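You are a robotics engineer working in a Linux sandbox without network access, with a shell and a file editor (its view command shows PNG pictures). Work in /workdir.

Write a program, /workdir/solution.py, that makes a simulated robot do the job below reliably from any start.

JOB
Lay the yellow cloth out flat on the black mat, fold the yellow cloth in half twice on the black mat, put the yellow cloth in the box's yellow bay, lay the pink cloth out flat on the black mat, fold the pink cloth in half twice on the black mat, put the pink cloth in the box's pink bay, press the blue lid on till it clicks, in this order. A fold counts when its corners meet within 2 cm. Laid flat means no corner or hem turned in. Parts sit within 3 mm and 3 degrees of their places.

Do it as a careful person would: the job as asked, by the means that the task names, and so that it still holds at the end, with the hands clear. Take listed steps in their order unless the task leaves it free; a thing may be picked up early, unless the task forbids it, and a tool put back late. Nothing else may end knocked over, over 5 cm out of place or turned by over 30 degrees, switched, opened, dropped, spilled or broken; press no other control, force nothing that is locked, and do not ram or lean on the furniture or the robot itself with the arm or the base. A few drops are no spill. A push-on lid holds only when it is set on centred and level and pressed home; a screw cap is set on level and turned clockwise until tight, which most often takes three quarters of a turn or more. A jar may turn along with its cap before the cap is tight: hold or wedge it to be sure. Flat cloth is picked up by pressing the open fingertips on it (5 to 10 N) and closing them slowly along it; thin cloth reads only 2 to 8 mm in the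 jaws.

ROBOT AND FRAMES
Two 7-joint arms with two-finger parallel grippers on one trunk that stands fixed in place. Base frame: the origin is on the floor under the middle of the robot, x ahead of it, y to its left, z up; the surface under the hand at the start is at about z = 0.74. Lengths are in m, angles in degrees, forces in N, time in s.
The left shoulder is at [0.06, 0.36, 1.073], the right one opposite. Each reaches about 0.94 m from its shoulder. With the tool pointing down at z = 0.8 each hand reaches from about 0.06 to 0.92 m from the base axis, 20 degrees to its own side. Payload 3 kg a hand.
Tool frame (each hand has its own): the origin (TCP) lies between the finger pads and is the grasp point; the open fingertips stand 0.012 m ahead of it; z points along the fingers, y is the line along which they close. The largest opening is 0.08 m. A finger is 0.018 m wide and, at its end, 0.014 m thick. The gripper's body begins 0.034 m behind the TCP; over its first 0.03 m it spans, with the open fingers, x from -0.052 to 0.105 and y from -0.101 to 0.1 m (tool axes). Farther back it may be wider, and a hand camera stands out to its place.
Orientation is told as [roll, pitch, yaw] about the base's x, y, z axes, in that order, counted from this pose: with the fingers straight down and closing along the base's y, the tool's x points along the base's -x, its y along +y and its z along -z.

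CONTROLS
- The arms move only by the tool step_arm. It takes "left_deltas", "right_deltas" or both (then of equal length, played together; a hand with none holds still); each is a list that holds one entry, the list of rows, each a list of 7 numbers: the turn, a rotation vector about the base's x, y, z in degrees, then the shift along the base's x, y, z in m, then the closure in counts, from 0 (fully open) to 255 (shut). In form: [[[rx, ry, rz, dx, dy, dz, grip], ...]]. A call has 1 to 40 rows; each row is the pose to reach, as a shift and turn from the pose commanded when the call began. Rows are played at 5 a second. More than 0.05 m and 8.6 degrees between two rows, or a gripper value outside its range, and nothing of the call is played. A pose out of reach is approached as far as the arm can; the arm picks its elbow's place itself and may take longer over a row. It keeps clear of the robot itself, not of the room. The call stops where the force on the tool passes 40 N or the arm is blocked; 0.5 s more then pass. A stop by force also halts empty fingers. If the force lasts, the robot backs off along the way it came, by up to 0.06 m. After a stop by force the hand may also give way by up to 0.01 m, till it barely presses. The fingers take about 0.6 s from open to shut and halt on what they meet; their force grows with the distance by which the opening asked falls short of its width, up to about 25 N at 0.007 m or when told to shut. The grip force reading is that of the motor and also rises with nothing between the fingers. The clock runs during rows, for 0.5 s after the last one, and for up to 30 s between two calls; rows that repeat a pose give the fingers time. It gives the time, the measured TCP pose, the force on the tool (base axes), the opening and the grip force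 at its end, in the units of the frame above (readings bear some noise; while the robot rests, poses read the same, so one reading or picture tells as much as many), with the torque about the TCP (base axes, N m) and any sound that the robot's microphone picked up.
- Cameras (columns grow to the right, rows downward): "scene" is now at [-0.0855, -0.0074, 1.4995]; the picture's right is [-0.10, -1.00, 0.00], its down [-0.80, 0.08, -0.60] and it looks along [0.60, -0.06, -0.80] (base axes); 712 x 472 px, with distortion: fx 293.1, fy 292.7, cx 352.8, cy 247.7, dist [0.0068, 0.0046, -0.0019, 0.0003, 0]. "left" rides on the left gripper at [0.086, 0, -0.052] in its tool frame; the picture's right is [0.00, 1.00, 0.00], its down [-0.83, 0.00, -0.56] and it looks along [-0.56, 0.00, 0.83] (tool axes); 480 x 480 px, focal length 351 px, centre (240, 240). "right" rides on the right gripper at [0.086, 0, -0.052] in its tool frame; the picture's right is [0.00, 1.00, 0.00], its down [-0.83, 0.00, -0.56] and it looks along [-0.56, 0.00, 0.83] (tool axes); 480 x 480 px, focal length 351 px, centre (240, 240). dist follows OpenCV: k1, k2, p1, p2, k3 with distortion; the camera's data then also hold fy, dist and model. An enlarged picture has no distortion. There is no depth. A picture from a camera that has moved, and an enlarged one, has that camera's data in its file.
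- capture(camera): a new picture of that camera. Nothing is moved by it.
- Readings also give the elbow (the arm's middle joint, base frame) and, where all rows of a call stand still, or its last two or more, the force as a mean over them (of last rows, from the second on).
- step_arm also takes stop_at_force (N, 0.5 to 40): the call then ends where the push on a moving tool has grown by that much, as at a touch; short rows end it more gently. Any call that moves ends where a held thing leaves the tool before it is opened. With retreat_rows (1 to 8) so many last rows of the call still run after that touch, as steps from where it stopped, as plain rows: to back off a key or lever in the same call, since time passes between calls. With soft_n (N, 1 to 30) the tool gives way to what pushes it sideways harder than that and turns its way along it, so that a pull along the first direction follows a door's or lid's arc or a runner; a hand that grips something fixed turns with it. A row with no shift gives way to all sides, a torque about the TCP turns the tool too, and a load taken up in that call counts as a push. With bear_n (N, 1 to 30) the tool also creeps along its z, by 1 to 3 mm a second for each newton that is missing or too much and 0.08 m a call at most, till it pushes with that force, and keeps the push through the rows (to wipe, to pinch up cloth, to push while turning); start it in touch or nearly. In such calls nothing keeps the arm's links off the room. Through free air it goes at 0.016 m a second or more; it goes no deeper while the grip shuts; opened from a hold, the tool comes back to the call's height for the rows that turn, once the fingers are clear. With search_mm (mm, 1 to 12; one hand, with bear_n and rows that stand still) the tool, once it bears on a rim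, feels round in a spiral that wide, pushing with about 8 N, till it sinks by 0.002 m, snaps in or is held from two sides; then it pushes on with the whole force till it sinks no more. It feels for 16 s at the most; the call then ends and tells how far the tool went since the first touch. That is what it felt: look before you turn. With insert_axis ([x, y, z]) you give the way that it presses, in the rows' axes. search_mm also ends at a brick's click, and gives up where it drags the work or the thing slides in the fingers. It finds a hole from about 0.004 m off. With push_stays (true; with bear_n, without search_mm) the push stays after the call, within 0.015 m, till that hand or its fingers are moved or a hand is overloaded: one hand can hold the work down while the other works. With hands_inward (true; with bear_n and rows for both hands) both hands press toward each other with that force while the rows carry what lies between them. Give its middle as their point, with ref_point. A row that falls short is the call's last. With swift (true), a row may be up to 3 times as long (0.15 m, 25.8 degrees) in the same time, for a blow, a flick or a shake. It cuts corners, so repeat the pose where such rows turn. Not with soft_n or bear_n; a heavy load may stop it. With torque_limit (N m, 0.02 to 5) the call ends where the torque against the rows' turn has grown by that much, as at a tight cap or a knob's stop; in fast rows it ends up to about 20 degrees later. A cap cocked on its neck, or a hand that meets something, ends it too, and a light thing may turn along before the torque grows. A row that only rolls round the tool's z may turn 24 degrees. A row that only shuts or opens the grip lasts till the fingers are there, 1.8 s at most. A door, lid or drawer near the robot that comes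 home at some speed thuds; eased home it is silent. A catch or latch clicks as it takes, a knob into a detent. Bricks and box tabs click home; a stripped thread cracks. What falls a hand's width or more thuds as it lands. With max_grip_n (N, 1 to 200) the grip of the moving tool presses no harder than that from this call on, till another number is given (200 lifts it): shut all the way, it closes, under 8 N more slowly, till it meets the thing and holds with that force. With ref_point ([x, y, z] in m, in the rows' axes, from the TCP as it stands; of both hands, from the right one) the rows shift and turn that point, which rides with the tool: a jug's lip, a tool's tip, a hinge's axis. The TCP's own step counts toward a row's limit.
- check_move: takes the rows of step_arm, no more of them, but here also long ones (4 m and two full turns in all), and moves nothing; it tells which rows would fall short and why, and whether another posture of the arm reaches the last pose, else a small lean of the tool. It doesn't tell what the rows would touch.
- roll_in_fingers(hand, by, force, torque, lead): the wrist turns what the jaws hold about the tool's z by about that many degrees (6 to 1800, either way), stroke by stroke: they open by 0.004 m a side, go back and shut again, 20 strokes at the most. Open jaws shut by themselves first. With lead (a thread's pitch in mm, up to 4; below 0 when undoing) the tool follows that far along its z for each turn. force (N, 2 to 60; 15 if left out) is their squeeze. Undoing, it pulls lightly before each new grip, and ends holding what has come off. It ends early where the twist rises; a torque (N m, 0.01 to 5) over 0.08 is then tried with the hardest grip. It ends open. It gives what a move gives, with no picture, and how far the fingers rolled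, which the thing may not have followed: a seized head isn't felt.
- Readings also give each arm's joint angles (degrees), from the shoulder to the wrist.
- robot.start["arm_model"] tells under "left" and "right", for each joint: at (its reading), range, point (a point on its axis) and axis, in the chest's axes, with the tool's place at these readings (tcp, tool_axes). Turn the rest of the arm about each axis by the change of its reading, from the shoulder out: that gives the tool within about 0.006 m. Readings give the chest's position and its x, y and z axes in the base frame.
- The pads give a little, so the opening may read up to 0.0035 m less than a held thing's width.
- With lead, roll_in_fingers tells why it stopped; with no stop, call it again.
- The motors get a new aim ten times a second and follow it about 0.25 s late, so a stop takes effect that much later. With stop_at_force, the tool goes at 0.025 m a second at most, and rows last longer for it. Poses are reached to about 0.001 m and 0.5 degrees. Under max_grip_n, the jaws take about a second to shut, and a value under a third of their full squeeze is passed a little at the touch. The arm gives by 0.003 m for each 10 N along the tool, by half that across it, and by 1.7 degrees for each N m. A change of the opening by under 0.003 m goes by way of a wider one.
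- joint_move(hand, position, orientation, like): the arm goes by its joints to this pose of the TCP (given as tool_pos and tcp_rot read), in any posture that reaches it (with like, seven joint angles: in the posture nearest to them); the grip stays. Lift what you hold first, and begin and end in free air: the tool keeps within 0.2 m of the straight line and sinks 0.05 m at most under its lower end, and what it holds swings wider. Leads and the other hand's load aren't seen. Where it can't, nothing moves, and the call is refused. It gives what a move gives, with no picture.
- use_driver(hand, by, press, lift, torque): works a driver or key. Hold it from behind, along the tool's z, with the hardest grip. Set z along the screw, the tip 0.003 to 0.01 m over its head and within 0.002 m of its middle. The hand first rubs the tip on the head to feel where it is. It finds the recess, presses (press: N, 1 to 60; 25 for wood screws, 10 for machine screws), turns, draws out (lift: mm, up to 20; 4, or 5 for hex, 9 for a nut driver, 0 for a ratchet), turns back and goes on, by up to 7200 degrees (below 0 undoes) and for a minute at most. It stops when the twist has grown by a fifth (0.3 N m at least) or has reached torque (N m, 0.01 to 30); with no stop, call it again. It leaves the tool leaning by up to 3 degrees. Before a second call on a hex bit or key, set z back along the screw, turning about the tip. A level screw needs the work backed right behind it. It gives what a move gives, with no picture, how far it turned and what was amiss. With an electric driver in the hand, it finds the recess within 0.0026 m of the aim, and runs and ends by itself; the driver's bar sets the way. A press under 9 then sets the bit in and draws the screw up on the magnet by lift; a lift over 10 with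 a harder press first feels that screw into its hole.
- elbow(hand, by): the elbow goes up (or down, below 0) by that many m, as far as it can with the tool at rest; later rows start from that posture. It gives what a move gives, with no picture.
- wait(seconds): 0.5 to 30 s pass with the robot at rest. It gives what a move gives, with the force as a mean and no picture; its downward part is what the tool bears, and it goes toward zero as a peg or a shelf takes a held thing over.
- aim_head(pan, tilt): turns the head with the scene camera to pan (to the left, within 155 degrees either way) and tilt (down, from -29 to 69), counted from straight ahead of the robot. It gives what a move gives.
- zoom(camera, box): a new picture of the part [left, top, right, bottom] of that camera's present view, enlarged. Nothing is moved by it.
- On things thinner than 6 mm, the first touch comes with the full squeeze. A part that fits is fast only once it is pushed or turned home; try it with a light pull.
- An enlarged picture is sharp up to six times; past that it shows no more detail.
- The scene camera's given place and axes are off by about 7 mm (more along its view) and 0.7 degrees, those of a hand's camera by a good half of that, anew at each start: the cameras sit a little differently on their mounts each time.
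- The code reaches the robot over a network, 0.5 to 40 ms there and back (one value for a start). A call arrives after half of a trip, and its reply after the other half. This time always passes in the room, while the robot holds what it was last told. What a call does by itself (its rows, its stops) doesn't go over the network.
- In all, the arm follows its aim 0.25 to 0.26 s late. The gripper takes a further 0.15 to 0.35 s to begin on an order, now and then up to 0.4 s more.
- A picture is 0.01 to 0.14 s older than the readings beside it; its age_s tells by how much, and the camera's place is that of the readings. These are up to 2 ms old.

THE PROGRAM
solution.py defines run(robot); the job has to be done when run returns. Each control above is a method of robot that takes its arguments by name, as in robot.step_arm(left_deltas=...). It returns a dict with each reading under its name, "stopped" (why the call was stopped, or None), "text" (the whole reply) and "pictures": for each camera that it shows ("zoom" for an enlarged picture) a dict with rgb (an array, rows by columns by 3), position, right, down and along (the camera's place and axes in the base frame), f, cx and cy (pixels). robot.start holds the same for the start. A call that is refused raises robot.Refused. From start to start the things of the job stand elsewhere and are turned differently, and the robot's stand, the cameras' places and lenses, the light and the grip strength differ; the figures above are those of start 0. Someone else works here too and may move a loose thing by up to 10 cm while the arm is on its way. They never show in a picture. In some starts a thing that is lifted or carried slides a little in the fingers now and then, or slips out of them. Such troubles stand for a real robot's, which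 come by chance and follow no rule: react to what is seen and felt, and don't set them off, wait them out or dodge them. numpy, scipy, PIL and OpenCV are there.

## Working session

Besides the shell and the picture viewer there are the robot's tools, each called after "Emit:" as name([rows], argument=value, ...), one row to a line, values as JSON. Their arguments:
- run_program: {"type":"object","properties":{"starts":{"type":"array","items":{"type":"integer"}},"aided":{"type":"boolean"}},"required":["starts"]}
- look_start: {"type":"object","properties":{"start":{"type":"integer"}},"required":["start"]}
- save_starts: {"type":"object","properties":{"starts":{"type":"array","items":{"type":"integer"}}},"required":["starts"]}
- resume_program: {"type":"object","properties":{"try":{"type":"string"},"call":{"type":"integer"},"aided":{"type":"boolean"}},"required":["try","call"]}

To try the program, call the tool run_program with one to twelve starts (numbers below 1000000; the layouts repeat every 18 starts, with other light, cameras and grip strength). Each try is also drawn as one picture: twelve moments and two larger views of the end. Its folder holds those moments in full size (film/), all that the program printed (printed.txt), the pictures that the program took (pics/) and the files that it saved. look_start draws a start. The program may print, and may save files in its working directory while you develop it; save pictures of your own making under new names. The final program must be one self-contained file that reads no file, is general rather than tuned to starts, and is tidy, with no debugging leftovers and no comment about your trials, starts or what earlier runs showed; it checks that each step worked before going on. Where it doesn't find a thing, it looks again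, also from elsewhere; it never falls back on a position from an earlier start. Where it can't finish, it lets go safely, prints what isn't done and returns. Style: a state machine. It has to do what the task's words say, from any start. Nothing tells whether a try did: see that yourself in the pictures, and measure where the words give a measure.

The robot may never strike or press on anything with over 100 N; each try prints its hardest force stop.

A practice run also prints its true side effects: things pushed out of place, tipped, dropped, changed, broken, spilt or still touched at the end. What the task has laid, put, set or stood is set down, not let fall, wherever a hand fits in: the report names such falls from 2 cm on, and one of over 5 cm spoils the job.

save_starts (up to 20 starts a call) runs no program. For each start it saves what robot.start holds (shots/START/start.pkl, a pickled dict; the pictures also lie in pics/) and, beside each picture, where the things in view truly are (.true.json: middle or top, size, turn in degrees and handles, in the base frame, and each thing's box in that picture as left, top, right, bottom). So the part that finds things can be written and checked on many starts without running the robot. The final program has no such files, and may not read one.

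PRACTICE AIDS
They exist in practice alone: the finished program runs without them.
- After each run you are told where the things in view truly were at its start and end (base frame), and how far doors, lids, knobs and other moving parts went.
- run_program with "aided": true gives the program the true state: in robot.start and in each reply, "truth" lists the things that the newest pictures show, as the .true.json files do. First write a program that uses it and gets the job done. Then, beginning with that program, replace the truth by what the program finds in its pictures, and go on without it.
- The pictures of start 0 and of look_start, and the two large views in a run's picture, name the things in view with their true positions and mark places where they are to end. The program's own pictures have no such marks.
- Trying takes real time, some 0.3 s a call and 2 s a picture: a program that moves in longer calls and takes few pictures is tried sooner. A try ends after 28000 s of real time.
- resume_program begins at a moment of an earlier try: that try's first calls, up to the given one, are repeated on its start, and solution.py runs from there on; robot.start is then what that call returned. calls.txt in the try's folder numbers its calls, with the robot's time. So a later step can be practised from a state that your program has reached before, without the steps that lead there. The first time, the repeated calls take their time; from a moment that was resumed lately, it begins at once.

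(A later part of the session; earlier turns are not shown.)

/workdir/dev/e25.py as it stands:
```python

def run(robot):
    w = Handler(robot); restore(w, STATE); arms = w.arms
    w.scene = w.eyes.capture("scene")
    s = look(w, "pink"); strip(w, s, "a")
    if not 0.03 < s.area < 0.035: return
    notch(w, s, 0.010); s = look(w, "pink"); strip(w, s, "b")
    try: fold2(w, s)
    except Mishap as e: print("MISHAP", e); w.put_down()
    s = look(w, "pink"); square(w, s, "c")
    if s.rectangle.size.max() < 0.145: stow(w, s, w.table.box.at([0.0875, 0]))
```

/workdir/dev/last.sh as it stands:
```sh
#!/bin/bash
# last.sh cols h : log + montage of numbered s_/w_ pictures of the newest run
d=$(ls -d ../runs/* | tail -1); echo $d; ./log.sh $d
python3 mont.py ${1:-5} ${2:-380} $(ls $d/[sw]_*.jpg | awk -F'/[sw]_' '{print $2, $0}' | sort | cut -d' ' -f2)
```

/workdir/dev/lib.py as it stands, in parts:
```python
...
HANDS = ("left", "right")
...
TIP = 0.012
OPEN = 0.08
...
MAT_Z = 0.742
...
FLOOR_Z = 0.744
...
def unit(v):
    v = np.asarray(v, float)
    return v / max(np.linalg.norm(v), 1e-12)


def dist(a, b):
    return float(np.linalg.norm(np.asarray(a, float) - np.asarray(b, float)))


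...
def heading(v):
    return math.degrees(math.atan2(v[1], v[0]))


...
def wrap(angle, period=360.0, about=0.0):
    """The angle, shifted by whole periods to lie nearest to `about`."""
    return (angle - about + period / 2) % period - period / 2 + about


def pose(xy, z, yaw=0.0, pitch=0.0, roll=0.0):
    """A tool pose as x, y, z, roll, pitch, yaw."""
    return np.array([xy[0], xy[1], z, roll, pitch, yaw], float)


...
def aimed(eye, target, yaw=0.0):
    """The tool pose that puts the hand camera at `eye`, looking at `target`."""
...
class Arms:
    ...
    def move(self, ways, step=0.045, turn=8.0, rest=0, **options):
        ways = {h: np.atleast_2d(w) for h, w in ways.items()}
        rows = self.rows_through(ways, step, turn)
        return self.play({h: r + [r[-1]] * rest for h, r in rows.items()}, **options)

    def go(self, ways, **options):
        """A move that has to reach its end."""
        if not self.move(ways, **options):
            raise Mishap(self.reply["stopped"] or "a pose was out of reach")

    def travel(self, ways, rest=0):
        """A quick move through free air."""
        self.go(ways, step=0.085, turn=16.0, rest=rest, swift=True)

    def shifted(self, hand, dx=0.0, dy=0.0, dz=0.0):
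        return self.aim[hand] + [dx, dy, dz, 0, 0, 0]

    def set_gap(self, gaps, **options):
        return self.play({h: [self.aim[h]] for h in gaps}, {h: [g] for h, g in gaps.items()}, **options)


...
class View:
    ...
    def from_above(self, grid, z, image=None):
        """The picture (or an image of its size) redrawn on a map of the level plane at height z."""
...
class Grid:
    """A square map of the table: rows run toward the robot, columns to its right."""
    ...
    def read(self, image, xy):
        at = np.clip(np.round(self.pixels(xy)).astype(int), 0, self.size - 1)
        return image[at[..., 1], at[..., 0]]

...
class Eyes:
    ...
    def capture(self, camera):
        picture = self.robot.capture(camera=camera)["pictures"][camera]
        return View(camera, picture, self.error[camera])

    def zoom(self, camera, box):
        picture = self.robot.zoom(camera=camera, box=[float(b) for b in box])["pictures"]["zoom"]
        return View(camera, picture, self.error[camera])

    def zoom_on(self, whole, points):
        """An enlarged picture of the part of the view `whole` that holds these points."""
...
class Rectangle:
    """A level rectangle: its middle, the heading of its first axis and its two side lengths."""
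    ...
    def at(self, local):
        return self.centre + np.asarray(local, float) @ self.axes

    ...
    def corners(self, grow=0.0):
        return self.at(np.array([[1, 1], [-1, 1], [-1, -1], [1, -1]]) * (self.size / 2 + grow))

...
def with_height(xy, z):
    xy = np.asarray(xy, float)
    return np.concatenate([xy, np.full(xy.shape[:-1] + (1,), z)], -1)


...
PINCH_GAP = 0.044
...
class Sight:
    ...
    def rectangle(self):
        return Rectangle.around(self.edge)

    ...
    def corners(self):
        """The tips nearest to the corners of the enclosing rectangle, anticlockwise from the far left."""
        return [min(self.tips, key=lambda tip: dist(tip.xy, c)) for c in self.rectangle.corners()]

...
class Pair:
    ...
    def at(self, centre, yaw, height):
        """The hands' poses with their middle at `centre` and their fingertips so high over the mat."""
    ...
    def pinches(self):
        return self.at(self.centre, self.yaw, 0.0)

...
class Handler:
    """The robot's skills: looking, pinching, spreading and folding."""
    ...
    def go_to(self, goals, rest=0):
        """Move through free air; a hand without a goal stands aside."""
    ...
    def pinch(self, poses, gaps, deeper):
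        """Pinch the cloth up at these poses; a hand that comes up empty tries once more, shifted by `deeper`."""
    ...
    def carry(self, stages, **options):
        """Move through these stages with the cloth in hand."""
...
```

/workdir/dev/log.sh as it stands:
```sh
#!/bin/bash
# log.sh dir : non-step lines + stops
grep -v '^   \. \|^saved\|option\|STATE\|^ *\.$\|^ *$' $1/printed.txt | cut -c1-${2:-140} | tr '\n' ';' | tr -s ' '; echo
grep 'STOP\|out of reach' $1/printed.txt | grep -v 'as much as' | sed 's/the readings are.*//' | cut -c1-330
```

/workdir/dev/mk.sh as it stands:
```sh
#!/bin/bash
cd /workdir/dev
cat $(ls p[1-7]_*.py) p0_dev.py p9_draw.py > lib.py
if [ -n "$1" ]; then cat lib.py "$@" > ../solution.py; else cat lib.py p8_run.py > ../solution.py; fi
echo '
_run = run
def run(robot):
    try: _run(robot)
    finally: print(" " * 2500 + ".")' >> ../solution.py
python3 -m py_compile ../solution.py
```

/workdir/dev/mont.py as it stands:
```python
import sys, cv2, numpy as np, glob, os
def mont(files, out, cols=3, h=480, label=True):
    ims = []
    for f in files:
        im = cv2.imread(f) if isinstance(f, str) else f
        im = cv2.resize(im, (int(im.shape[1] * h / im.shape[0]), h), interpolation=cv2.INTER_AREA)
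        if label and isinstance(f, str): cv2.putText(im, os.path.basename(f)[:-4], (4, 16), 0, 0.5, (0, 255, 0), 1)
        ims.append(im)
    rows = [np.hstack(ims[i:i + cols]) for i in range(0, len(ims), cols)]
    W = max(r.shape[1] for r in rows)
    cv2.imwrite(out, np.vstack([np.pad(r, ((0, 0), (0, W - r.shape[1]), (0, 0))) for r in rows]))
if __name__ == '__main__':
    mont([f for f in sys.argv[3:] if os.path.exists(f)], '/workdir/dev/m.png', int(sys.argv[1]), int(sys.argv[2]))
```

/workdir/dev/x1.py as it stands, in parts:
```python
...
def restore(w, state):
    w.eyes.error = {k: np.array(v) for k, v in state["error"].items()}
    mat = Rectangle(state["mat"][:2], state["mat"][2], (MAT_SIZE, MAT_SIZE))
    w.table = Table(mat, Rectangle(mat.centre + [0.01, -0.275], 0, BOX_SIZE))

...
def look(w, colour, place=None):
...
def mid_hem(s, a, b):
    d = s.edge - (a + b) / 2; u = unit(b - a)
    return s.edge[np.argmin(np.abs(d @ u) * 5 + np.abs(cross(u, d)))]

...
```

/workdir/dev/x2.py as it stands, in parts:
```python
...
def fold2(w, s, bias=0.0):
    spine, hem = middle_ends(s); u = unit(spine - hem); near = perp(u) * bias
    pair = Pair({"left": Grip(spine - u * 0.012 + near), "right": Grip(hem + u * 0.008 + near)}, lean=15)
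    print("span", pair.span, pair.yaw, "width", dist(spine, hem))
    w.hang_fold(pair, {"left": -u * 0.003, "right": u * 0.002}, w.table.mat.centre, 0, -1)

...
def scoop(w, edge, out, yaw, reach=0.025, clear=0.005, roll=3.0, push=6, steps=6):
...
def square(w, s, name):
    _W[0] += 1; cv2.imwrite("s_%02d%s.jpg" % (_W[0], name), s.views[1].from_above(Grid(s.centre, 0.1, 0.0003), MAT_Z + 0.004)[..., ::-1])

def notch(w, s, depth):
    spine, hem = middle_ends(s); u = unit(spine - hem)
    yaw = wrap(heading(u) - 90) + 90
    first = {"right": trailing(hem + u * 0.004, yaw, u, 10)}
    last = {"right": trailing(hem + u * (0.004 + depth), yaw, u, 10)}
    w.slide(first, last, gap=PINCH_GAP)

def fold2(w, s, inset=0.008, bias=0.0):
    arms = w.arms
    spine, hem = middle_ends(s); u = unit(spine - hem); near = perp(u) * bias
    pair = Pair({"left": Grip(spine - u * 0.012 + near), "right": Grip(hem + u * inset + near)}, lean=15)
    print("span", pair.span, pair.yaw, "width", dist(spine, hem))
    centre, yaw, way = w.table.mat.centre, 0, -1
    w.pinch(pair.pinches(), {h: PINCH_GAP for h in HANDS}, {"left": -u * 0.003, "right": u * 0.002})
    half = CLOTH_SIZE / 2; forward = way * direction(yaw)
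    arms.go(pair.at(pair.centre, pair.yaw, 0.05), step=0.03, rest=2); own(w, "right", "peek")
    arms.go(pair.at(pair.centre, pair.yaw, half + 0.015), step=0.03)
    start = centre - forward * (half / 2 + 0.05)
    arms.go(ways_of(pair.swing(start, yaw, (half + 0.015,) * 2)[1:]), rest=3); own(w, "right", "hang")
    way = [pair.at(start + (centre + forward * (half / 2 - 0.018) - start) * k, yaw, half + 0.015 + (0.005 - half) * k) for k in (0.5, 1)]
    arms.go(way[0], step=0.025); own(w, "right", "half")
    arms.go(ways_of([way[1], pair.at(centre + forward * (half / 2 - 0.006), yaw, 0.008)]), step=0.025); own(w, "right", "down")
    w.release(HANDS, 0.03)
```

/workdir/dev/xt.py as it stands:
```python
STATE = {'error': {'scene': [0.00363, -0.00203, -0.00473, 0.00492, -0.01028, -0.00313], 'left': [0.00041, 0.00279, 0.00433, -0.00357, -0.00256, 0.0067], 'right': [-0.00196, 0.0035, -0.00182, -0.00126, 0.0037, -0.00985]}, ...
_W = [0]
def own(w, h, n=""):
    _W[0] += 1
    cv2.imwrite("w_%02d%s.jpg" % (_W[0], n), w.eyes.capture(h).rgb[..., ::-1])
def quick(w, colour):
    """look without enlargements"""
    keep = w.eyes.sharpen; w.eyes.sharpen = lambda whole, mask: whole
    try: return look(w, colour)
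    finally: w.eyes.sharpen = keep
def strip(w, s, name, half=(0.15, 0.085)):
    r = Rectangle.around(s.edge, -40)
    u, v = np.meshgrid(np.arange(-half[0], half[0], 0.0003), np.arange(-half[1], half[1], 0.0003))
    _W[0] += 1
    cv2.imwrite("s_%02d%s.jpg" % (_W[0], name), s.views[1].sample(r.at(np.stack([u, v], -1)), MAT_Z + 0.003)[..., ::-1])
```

Emit:
resume_program(try="031_start1", call=253)

```text
start 1: the program ran to its end; ended at 465 s after 141 calls; force stops 0; side effects: none; picture: runs/033_start1/film.png
truly, at the start (base frame, m): yellow cloth middle [0.449, 0.402, 0.761]; black mat top [0.545, 0.07, 0.742], turned -90.0 degrees; box's yellow bay top [0.467, -0.205, 0.744], turned -90.0 degrees; pink cloth middle [0.72, 0.404, 0.755]; box's pink bay top [0.642, -0.205, 0.744], turned -90.0 degrees; blue lid middle [0.555, -0.412, 0.757], turned -93.0 degrees; grey wipe box middle [0.555, -0.205, 0.76], turned -90.0 degrees; folded work t-shirt middle [0.575, 0.728, 0.769], turned -89.0 degrees; folded work t-shirt middle [0.571, 0.718, 0.749], turned -91.0 degrees
truly, at the end (base frame, m): yellow cloth middle [0.449, 0.402, 0.761]; black mat top [0.545, 0.07, 0.742], turned -90.0 degrees; box's yellow bay top [0.467, -0.205, 0.744], turned -90.0 degrees; pink cloth middle [0.542, 0.068, 0.746]; box's pink bay top [0.642, -0.205, 0.744], turned -90.0 degrees; blue lid middle [0.555, -0.412, 0.757], turned -93.0 degrees; grey wipe box middle [0.555, -0.205, 0.76], turned -90.0 degrees
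                                                                                                                                                                                                                                                                                                                                                                                                                                                                                                                                                                                                                                                                                                                                                                                                                                                                                                                                                                                                                                                                                                                                                                                                                                                                                                                                                                                                                                                                                                                                                                                                                                                                                                                                                                                                                                                                                                                                                                                                                                                                                                                                                                                                                                                                                                                                                                                                                                                                                                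                                                                                                  .
```

```bash
cd /workdir/dev; ./last.sh 7 230
```

```text
../runs/033_start1
 area 0.0321 [0.259 0.127] -39 fill 0.977 [2, 3, 4, 2] [0.94, 0.91, 0.66, 0.46] t 294;P 0.044 0 0.0027;P 0.044 -3 0.0026;P 0.044 -6 0.0031;P 0.044 -9 0.008;P 0.044 3 0.0105;P 0.044 6 0.0096;P 0.044 9 0.0106;P 0.052 0 0.0034;P 0.052 -3 0.0036;P 0.052 -6 0.0036;P 0.052 3 0.0032;P 0.052 6 0.0032;P 0.034 0 0.0026;P 0.034 -3 0.0027;P 0.034 -6 0.0025;P 0.034 3 0.0026;P 0.034 6 0.0028; area 0.0307 [0.262 0.134] -42 fill 0.874 [10, 10, 13, 26] [0.37, 0.82, 0.03, 0.9] t 465;
```

View /workdir/dev/m.png

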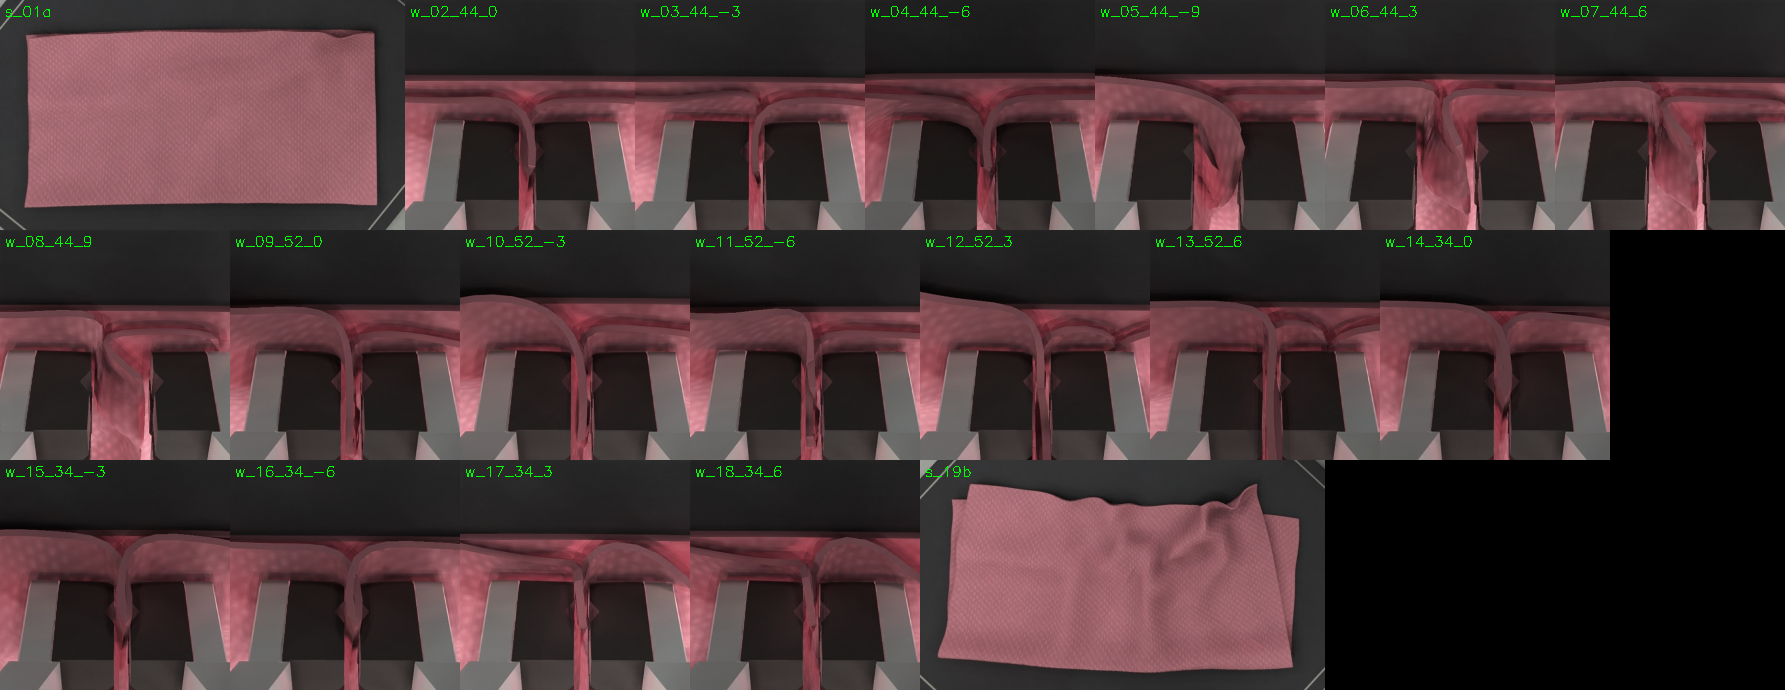

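```bash
cd /workdir/dev; python3 - <<'E'
s=open('x2.py').read()
s=s.replace("def fold2(w, s, inset=0.008, bias=0.0):","def fold2(w, s, inset=0.008, bias=0.0, gap=0.034):").replace('w.pinch(pair.pinches(), {h: PINCH_GAP for h in HANDS}, {"left": -u * 0.003','w.pinch(pair.pinches(), {h: gap for h in HANDS}, {"left": -u * 0.003')
s=s.replace('arms.go(pair.at(pair.centre, pair.yaw, 0.05), step=0.03, rest=2); own(w, "right", "peek")','_W[0] += 1; cv2.imwrite("w_%02dgrip.jpg" % _W[0], w.eyes.zoom("right", [170, 260, 310, 400]).rgb[..., ::-1])')
open('x2.py','w').write(s)
s=open('e25.py').read()
s=s.replace("notch(w, s, 0.010)","notch(w, s, 0.012)").replace("fold2(w, s)","fold2(w, s, 0.006)").replace('; strip(w, s, "a")','')
open('e25.py','w').write(s)
E
./mk.sh x1.py xt.py x2.py e25.py
```

```text
(no output)
```

Emit:
resume_program(try="031_start1", call=253)

```text
start 1: the program ran to its end; ended at 369 s after 68 calls; force stops 0; side effects: none; picture: runs/034_start1/film.png
truly, at the start (base frame, m): yellow cloth middle [0.449, 0.402, 0.761]; black mat top [0.545, 0.07, 0.742], turned -90.0 degrees; box's yellow bay top [0.467, -0.205, 0.744], turned -90.0 degrees; pink cloth middle [0.72, 0.404, 0.755]; box's pink bay top [0.642, -0.205, 0.744], turned -90.0 degrees; blue lid middle [0.555, -0.412, 0.757], turned -93.0 degrees; grey wipe box middle [0.555, -0.205, 0.76], turned -90.0 degrees; folded work t-shirt middle [0.575, 0.728, 0.769], turned -89.0 degrees; folded work t-shirt middle [0.571, 0.718, 0.749], turned -91.0 degrees
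truly, at the end (base frame, m): yellow cloth middle [0.449, 0.402, 0.761]; black mat top [0.545, 0.07, 0.742], turned -90.0 degrees; box's yellow bay top [0.467, -0.205, 0.744], turned -90.0 degrees; pink cloth middle [0.642, -0.202, 0.758]; box's pink bay top [0.642, -0.205, 0.744], turned -90.0 degrees; blue lid middle [0.555, -0.412, 0.757], turned -93.0 degrees; grey wipe box middle [0.555, -0.205, 0.76], turned -90.0 degrees; folded work t-shirt middle [0.575, 0.728, 0.769], turned -89.0 degrees; folded work t-shirt middle [0.571, 0.718, 0.749], turned -91.0 degrees; yellow knob middle [0.565, -0.615, 0.749], turned -160.0 degrees
                                                                                                                                                                                                                                                                                                                                                                                                                                                                                                                                                                                                                                                                                                                                                                                                                                                                                                                                                                                                                                                                                                                                                                                                                                                                                                                                                                                                                                                                                                                                                                                                                                                                                                                                                                                                                         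                                                                                                                                                                                                                                                                                                                                                                                                                                                                                                                                                                                                                                                                                                                                                                         .
```

```bash
cd /workdir/dev; ./last.sh 5 340
```

```text
../runs/034_start1
 area 0.0321 [0.259 0.127] -39 fill 0.976 [2, 3, 5, 3] [0.94, 0.93, 0.59, 0.42] t 294; area 0.0324 [0.258 0.128] -39 fill 0.98 [1, 2, 3, 5] [0.93, 0.94, 0.65, 0.58] t 308;span 0.10819028321553635 -39.85838140066829 width 0.12619028321553638;widths [0.0039, 0.0019];lifted [0.0021, 0.002]; area 0.0158 [0.132 0.132] -1 fill 0.905 [5, 10, 7, 7] [0.92, 0.41, 0.04, 0.47] t 339;scooped 0.0036;
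```

View /workdir/dev/m.png

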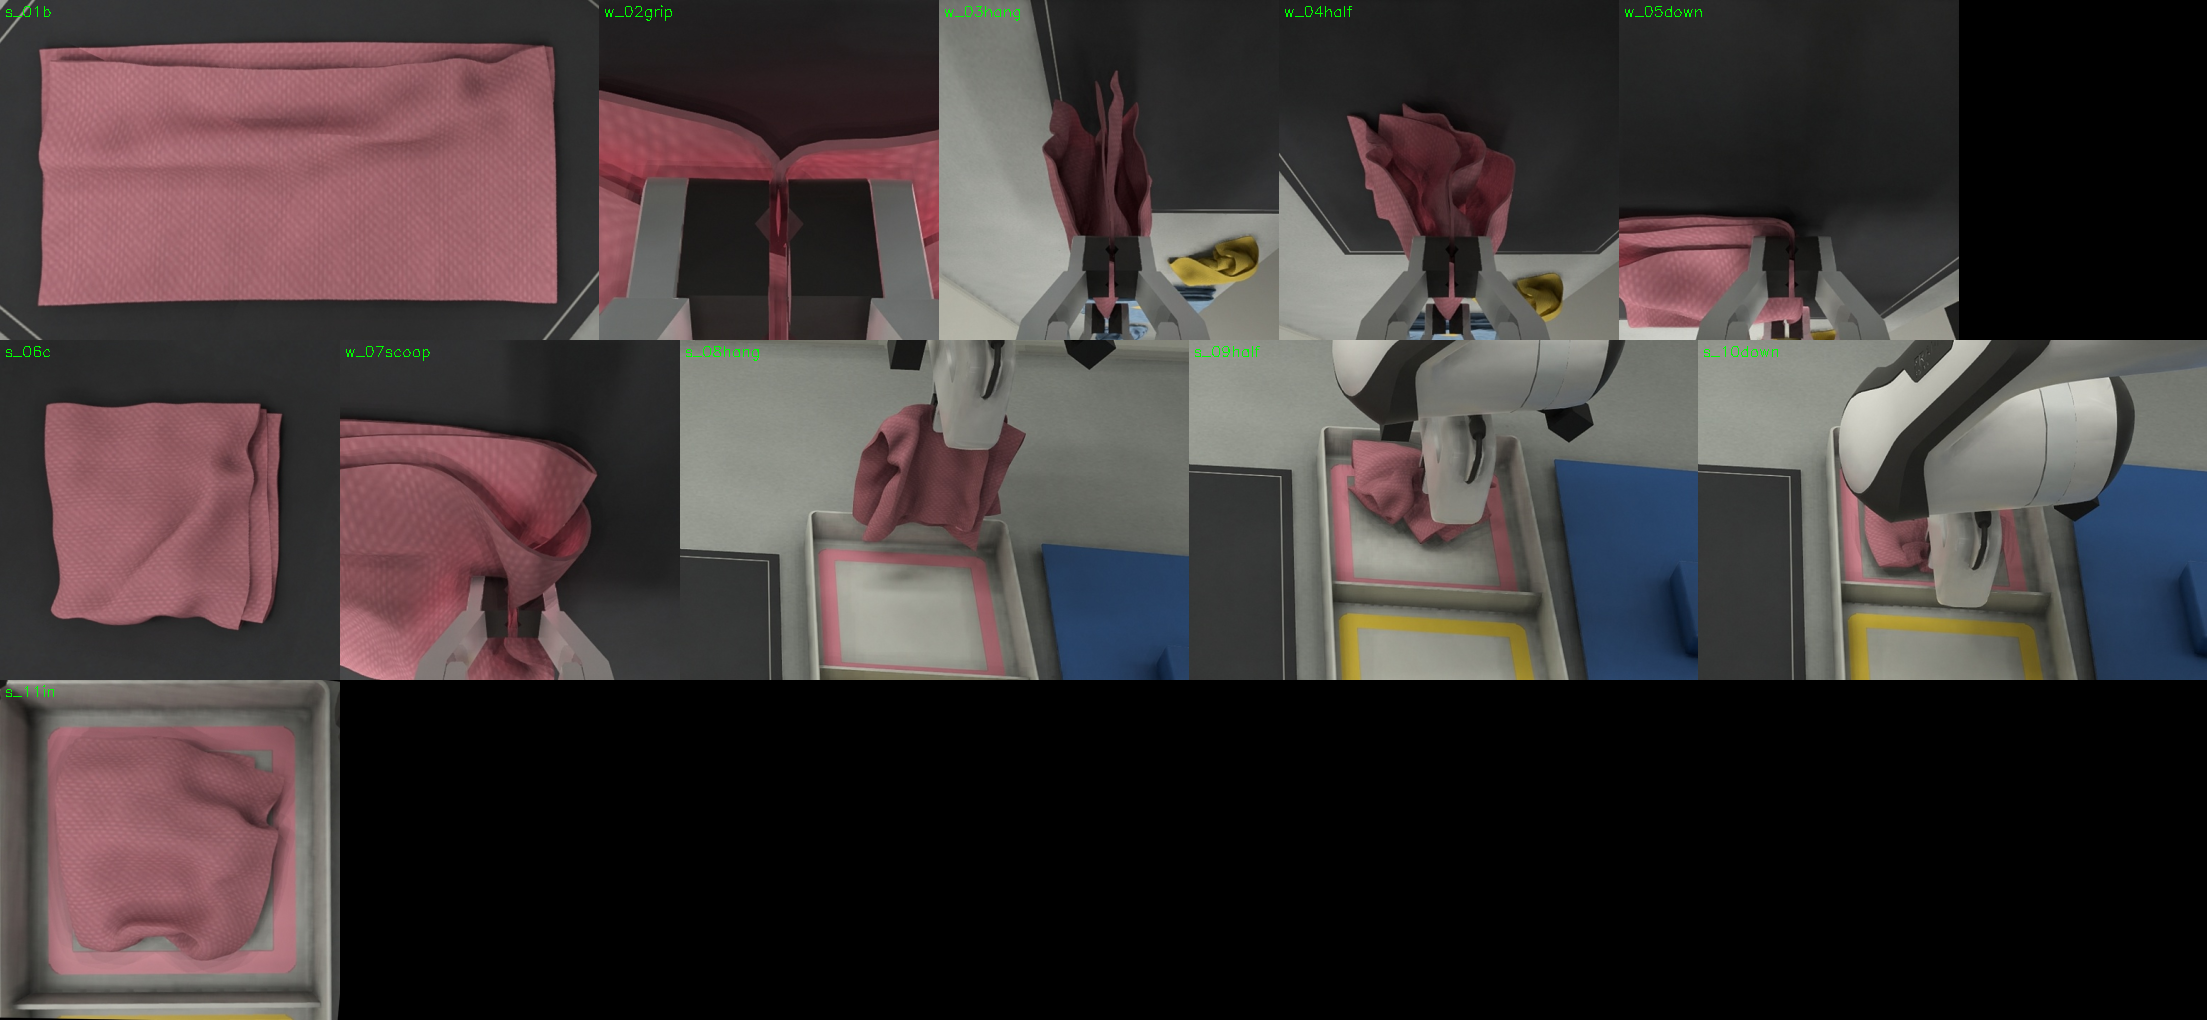

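```bash
cd /workdir/dev; grep -n capture ../runs/034_start1/calls.txt | tail -9 | tr '\n' ' '; cat > x3.py <<'E'

def side(w, name):
    _W[0] += 1; cv2.imwrite("w_%02d%s.jpg" % (_W[0], name), w.eyes.zoom("left", [90, 60, 390, 360]).rgb[..., ::-1])

def bay_view(w, bay):
    h = "right"; w.arms.gap[h] = OPEN
    for k, off in enumerate(([0.06, -0.09],)):
        w.go_to({h: aimed([min(bay[0] + off[0], 0.68), bay[1] + off[1], 1.0], [*bay, MAT_Z])}, rest=2)
        whole = w.eyes.capture(h); v = w.eyes.zoom_on(whole, with_height(Rectangle(bay, 0, (0.19, 0.19)).corners(), 0.76))
        _W[0] += 1; cv2.imwrite("s_%02din.jpg" % _W[0], v.from_above(Grid(bay, 0.1, 0.0003), 0.75)[..., ::-1])

def stow(w, s, bay, reach=0.025, edge_k=1, path=None, go=np.array([-1.0, 0.0])):
    arms = w.arms; h = "right"; r = s.rectangle
    cs = np.roll(r.corners(), -edge_k, 0); out = unit((cs[0] + cs[1]) / 2 - r.centre)
    edge = mid_hem(s, cs[0], cs[1]); depth = dist(cs[1], cs[2])
    yaw0 = wrap(heading(out) + 90, 180, 45)
    scoop(w, edge, out, yaw0, reach)
    own(w, h, "scoop")
    yaw = yaw0 + wrap(heading(go) - heading(out))
    hang = depth - reach; floor = FLOOR_Z + TIP
    w.carry([{h: arms.shifted(h, *(-out * 0.01), 0.05)}, {h: arms.shifted(h, *(-out * 0.03), hang + 0.07)}], step=0.03)
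    start = bay + go * path[0][0]
    eye = aimed([bay[0] - 0.03, bay[1] + 0.30, 0.93], [bay[0] + 0.02, bay[1], 0.80], -90)
    arms.go({h: pose(start, floor + hang + 0.06, yaw)})
    arms.travel({"left": eye}, rest=2); side(w, "hang")
    for along, height in path:
        w.carry([{h: pose(bay + go * along, floor + height, yaw)}], step=0.02); side(w, "")
    arms.set_gap({h: 0.02})
    arms.move({h: [arms.shifted(h, *(go * 0.004), 0.012), arms.shifted(h, *(go * 0.008), 0.04), arms.shifted(h, *(go * 0.008), 0.08)]})
    side(w, "free"); bay_view(w, bay)
E
cat > e27.py <<'E'

def run(robot):
    w = Handler(robot); restore(w, STATE); arms = w.arms
    s = look(w, "pink"); square(w, s, "c")
    if s.rectangle.size.max() < 0.145: stow(w, s, w.table.box.at([0.0875, 0]), 0.02, 1, [(-0.125, 0.112), (-0.05, 0.095), (0.0, 0.05), (0.025, 0.02), (0.052, 0.01)])
E
./mk.sh x1.py xt.py x2.py x3.py e27.py
```

```text
272:272 308.0 s capture 277:277 308.3 s capture 291:291 330.1 s capture 293:293 331.6 s capture 295:295 333.4 s capture 299:299 339.3 s capture 301:301 339.4 s capture 309:309 351.1 s capture 320:320 368.9 s capture 
```

Emit:
resume_program(try="034_start1", call=298)

```text
start 1: the program ran to its end; ended at 370 s after 31 calls; force stops 0; side effects: none; picture: runs/035_start1/film.png
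truly, at the start (base frame, m): yellow cloth middle [0.449, 0.402, 0.761]; black mat top [0.545, 0.07, 0.742], turned -90.0 degrees; box's yellow bay top [0.467, -0.205, 0.744], turned -90.0 degrees; pink cloth middle [0.72, 0.404, 0.755]; box's pink bay top [0.642, -0.205, 0.744], turned -90.0 degrees; blue lid middle [0.555, -0.412, 0.757], turned -93.0 degrees; grey wipe box middle [0.555, -0.205, 0.76], turned -90.0 degrees; folded work t-shirt middle [0.575, 0.728, 0.769], turned -89.0 degrees; folded work t-shirt middle [0.571, 0.718, 0.749], turned -91.0 degrees
truly, at the end (base frame, m): yellow cloth middle [0.449, 0.402, 0.761]; black mat top [0.545, 0.07, 0.742], turned -90.0 degrees; box's yellow bay top [0.467, -0.205, 0.744], turned -90.0 degrees; pink cloth middle [0.68, -0.194, 0.763]; box's pink bay top [0.642, -0.205, 0.744], turned -90.0 degrees; blue lid middle [0.555, -0.412, 0.757], turned -93.0 degrees; grey wipe box middle [0.555, -0.205, 0.76], turned -90.0 degrees; folded work t-shirt middle [0.575, 0.728, 0.769], turned -89.0 degrees; folded work t-shirt middle [0.571, 0.718, 0.749], turned -91.0 degrees
                                                                                                                                                                                                                                                                                                                                                                                                                                                                                                                                                                                                                                                                                                                                                                                                                                                                                                                                                                                                                                                                                                                                                                                                                                                                                       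                                                                                                                                                                                                                                                                                                                                                                                                                                                                                                                                                                                                                                                                                                                                                                                                                                                                                                                                                                                                                                                                                                                                                                                                                                                                                                           .
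```

```bash
cd /workdir/dev; ./last.sh 5 380
```

```text
../runs/035_start1
 area 0.0158 [0.132 0.132] -1 fill 0.905 [5, 10, 7, 7] [0.92, 0.39, 0.03, 0.49] t 339;scooped 0.0103;
```

View /workdir/dev/m.png

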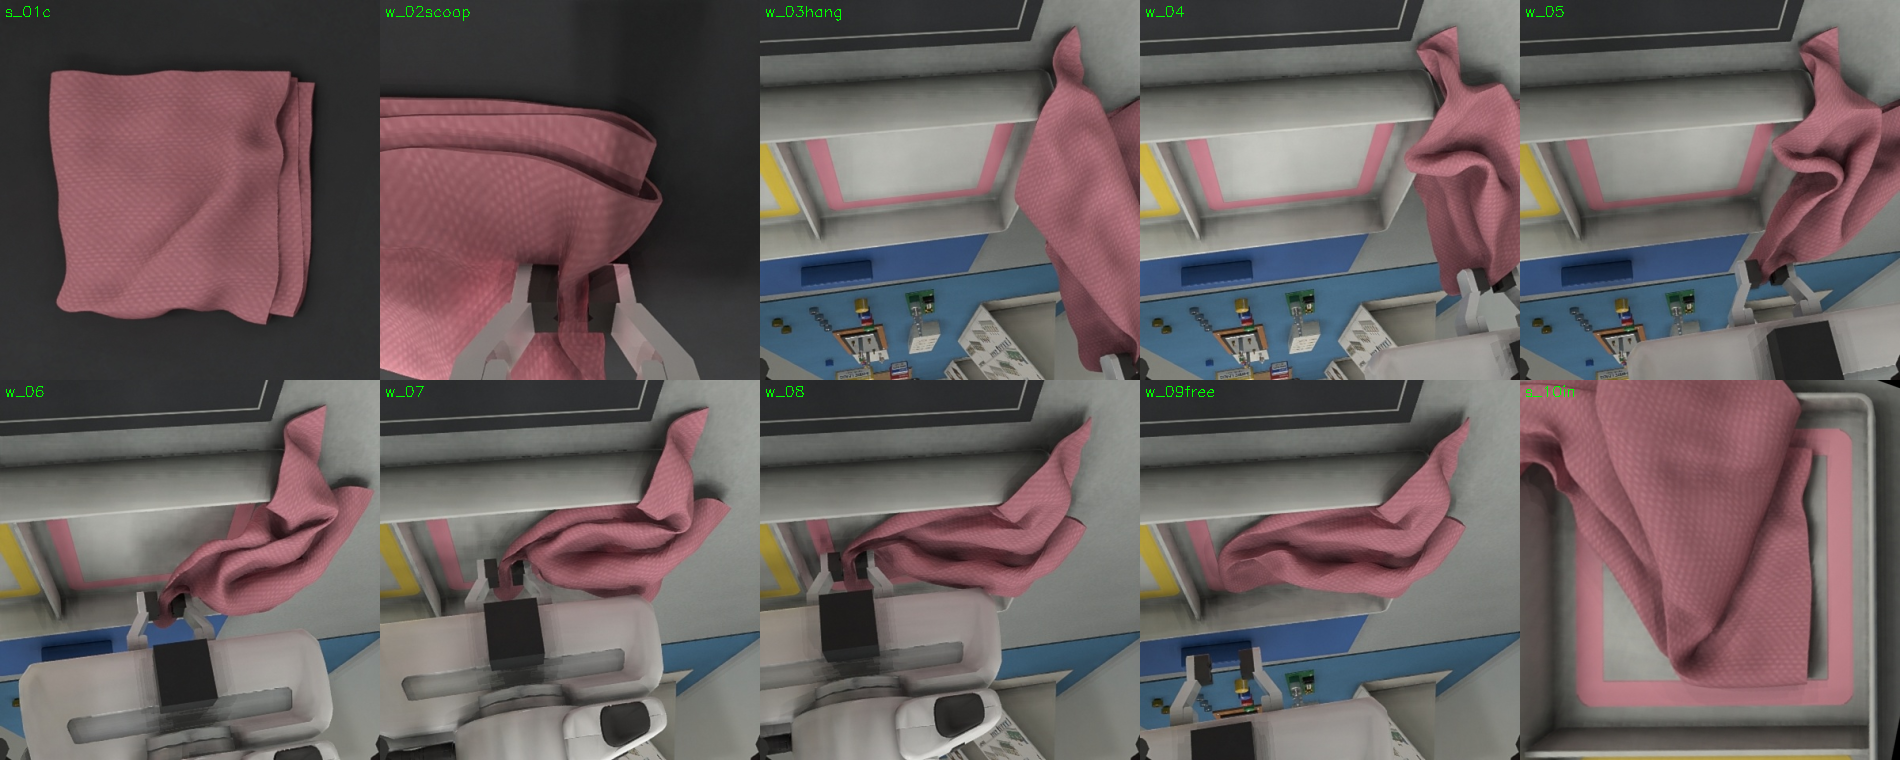

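```bash
cd /workdir/dev; python3 - <<'E'
s=open('x3.py').read()
s=s.replace('w.eyes.zoom("left", [90, 60, 390, 360]).rgb[..., ::-1]','w.eyes.zoom("left", [70, 70, 410, 410]).rgb[::-1, ::-1, ::-1]')
s=s.replace('''    cs = np.roll(r.corners(), -edge_k, 0); out = unit((cs[0] + cs[1]) / 2 - r.centre)
    edge = mid_hem(s, cs[0], cs[1]); depth = dist(cs[1], cs[2])
    yaw0 = wrap(heading(out) + 90, 180, 45)''','''    cs = r.corners(); out = unit(cs[1] - r.centre)
    edge = s.edge[np.argmax(s.edge @ out)]; depth = np.ptp(s.edge @ out)
    yaw0 = wrap(heading(out) + 90, 180, 45)''')
s=s.replace("go=np.array([-1.0, 0.0])","go=unit([-1.0, 1.0])")
s=s.replace("eye = aimed([bay[0] - 0.03, bay[1] + 0.30, 0.93], [bay[0] + 0.02, bay[1], 0.80], -90)","eye = aimed([bay[0] - 0.03, bay[1] + 0.32, 0.98], [bay[0] + 0.01, bay[1], 0.81], -90)")
open('x3.py','w').write(s)
E
cat > e27.py <<'E'

def run(robot):
    w = Handler(robot); restore(w, STATE); arms = w.arms
    s = quick(w, "pink")
    stow(w, s, w.table.box.at([0.0875, 0]), 0.028, 1, [(-0.09, 0.16), (-0.04, 0.115), (0.0, 0.075), (0.04, 0.035), (0.07, 0.01)])
E
./mk.sh x1.py xt.py x2.py x3.py e27.py
```

```text
(no output)
```

Emit:
resume_program(try="034_start1", call=298)

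```text
start 1: the program ran to its end; ended at 366 s after 29 calls; force stops 0; side effects: none; picture: runs/036_start1/film.png
truly, at the start (base frame, m): yellow cloth middle [0.449, 0.402, 0.761]; black mat top [0.545, 0.07, 0.742], turned -90.0 degrees; box's yellow bay top [0.467, -0.205, 0.744], turned -90.0 degrees; pink cloth middle [0.72, 0.404, 0.755]; box's pink bay top [0.642, -0.205, 0.744], turned -90.0 degrees; blue lid middle [0.555, -0.412, 0.757], turned -93.0 degrees; grey wipe box middle [0.555, -0.205, 0.76], turned -90.0 degrees; folded work t-shirt middle [0.575, 0.728, 0.769], turned -89.0 degrees; folded work t-shirt middle [0.571, 0.718, 0.749], turned -91.0 degrees
truly, at the end (base frame, m): yellow cloth middle [0.449, 0.402, 0.761]; black mat top [0.545, 0.07, 0.742], turned -90.0 degrees; box's yellow bay top [0.467, -0.205, 0.744], turned -90.0 degrees; pink cloth middle [0.641, -0.205, 0.752]; box's pink bay top [0.642, -0.205, 0.744], turned -90.0 degrees; blue lid middle [0.555, -0.412, 0.757], turned -93.0 degrees; grey wipe box middle [0.555, -0.205, 0.76], turned -90.0 degrees; folded work t-shirt middle [0.575, 0.728, 0.769], turned -89.0 degrees; folded work t-shirt middle [0.571, 0.718, 0.749], turned -91.0 degrees
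                                                                                                                                                                                                                                                                                                                                                                                                                                                                                                                                                                                                                                                                                                                                                                                                                                                                                                                                                                                                                                                                                                                                                                                                                                                                                                                                                                                                                                                                                                                                                                                                                                                                                                                                                                                                                                                                                                                                                                                                                                                                                                                                                                                                                                                                                                                                                                                                                                                                                                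                                                                                                  .
```

```bash
cd /workdir/dev; ./last.sh 5 380
```

```text
../runs/036_start1
 area 0.016 [0.134 0.133] 0 fill 0.902 [5, 11, 10, 8] [0.24, 0.04, 0.06, 0.21] t 339;scooped 0.0032;
```

View /workdir/dev/m.png

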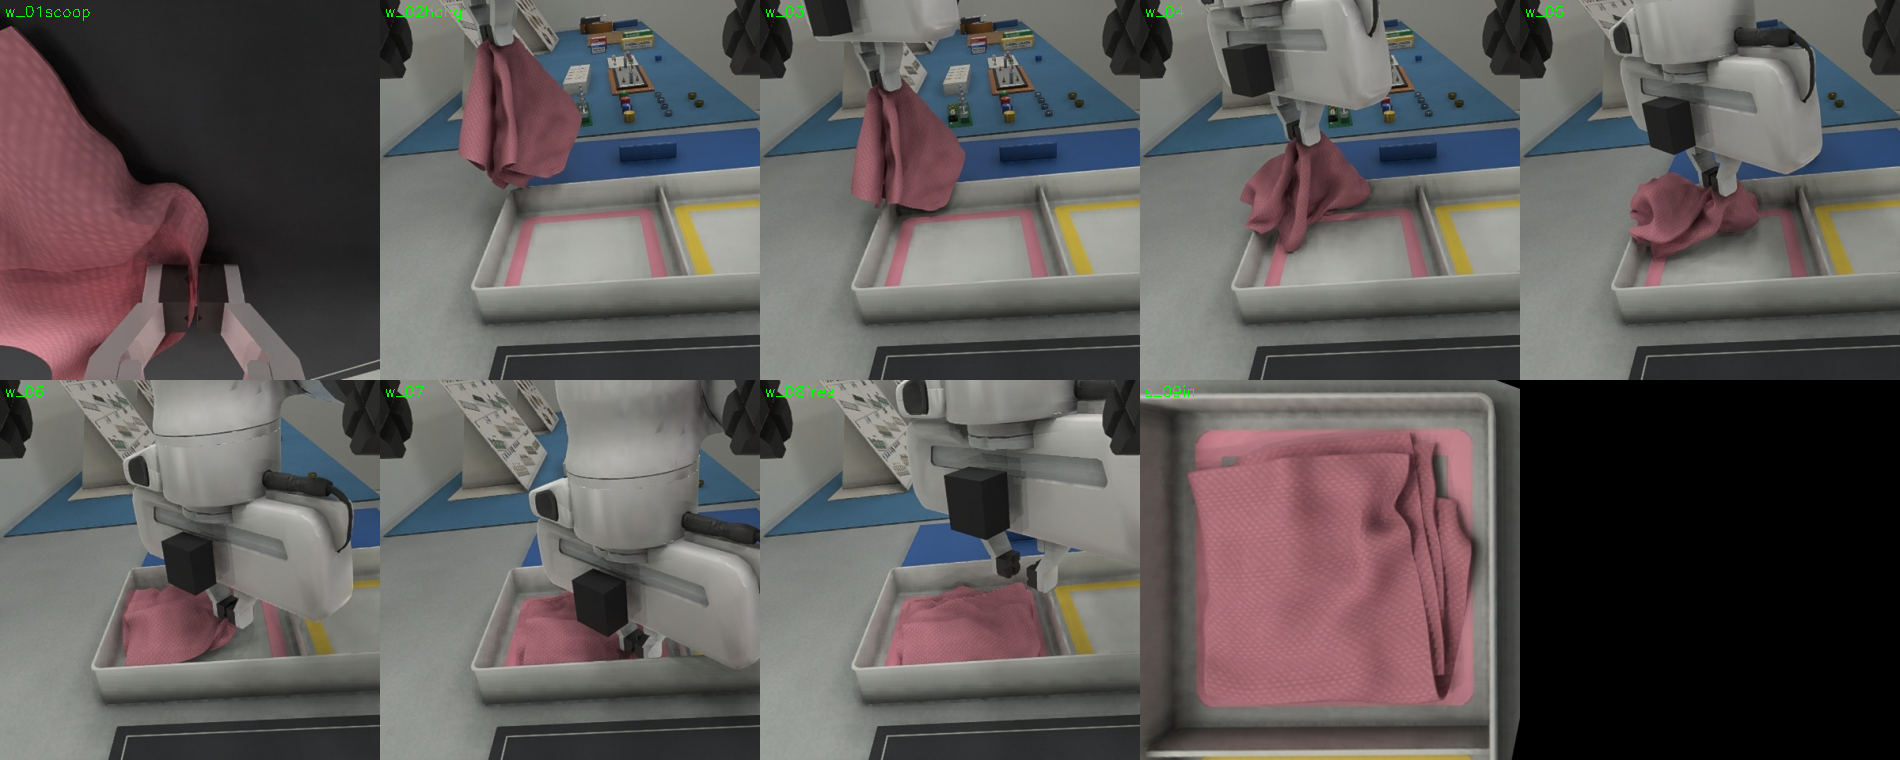

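```bash
cd /workdir/dev; sed -i 's/\[(-0.09, 0.16).*\])/[(-0.16, 0.172), (-0.08, 0.165), (-0.03, 0.12), (0.01, 0.075), (0.045, 0.035), (0.075, 0.01)])/' e27.py; sed -i 's/    own(w, h, "scoop")//; s/rest=2); side(w, "hang")/rest=2)/; s/side(w, "free"); //' x3.py; ./mk.sh x1.py xt.py x2.py x3.py e27.py
```

```text
(no output)
```

Emit:
resume_program(try="034_start1", call=298)

```text
start 1: the program ran to its end; ended at 369 s after 28 calls; force stops 0; side effects: none; picture: runs/037_start1/film.png
truly, at the start (base frame, m): yellow cloth middle [0.449, 0.402, 0.761]; black mat top [0.545, 0.07, 0.742], turned -90.0 degrees; box's yellow bay top [0.467, -0.205, 0.744], turned -90.0 degrees; pink cloth middle [0.72, 0.404, 0.755]; box's pink bay top [0.642, -0.205, 0.744], turned -90.0 degrees; blue lid middle [0.555, -0.412, 0.757], turned -93.0 degrees; grey wipe box middle [0.555, -0.205, 0.76], turned -90.0 degrees; folded work t-shirt middle [0.575, 0.728, 0.769], turned -89.0 degrees; folded work t-shirt middle [0.571, 0.718, 0.749], turned -91.0 degrees
truly, at the end (base frame, m): yellow cloth middle [0.449, 0.402, 0.761]; black mat top [0.545, 0.07, 0.742], turned -90.0 degrees; box's yellow bay top [0.467, -0.205, 0.744], turned -90.0 degrees; pink cloth middle [0.634, -0.203, 0.753]; box's pink bay top [0.642, -0.205, 0.744], turned -90.0 degrees; blue lid middle [0.555, -0.412, 0.757], turned -93.0 degrees; grey wipe box middle [0.555, -0.205, 0.76], turned -90.0 degrees; folded work t-shirt middle [0.575, 0.728, 0.769], turned -89.0 degrees; folded work t-shirt middle [0.571, 0.718, 0.749], turned -91.0 degrees
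                                                                                                                                                                                                                                                                                                                                                                                                                                                                                                                                                                                                                                                                                                                                                                                                                                                                                                                                                                                                                                                                                                                                                                                                                                                                                                                                                                                                                                                                                                                                                                                                                                                                                                                                                                                                                                                                                                                                                                                                                                                                                                                                                                                                                                                                                                                                                                                                                                                                                                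                                                                                                  .
```

```bash
cd /workdir/dev; ./last.sh 4 380
```

```text
../runs/037_start1
 area 0.016 [0.134 0.133] 0 fill 0.902 [5, 11, 10, 8] [0.24, 0.04, 0.06, 0.21] t 339;scooped 0.0032;
```

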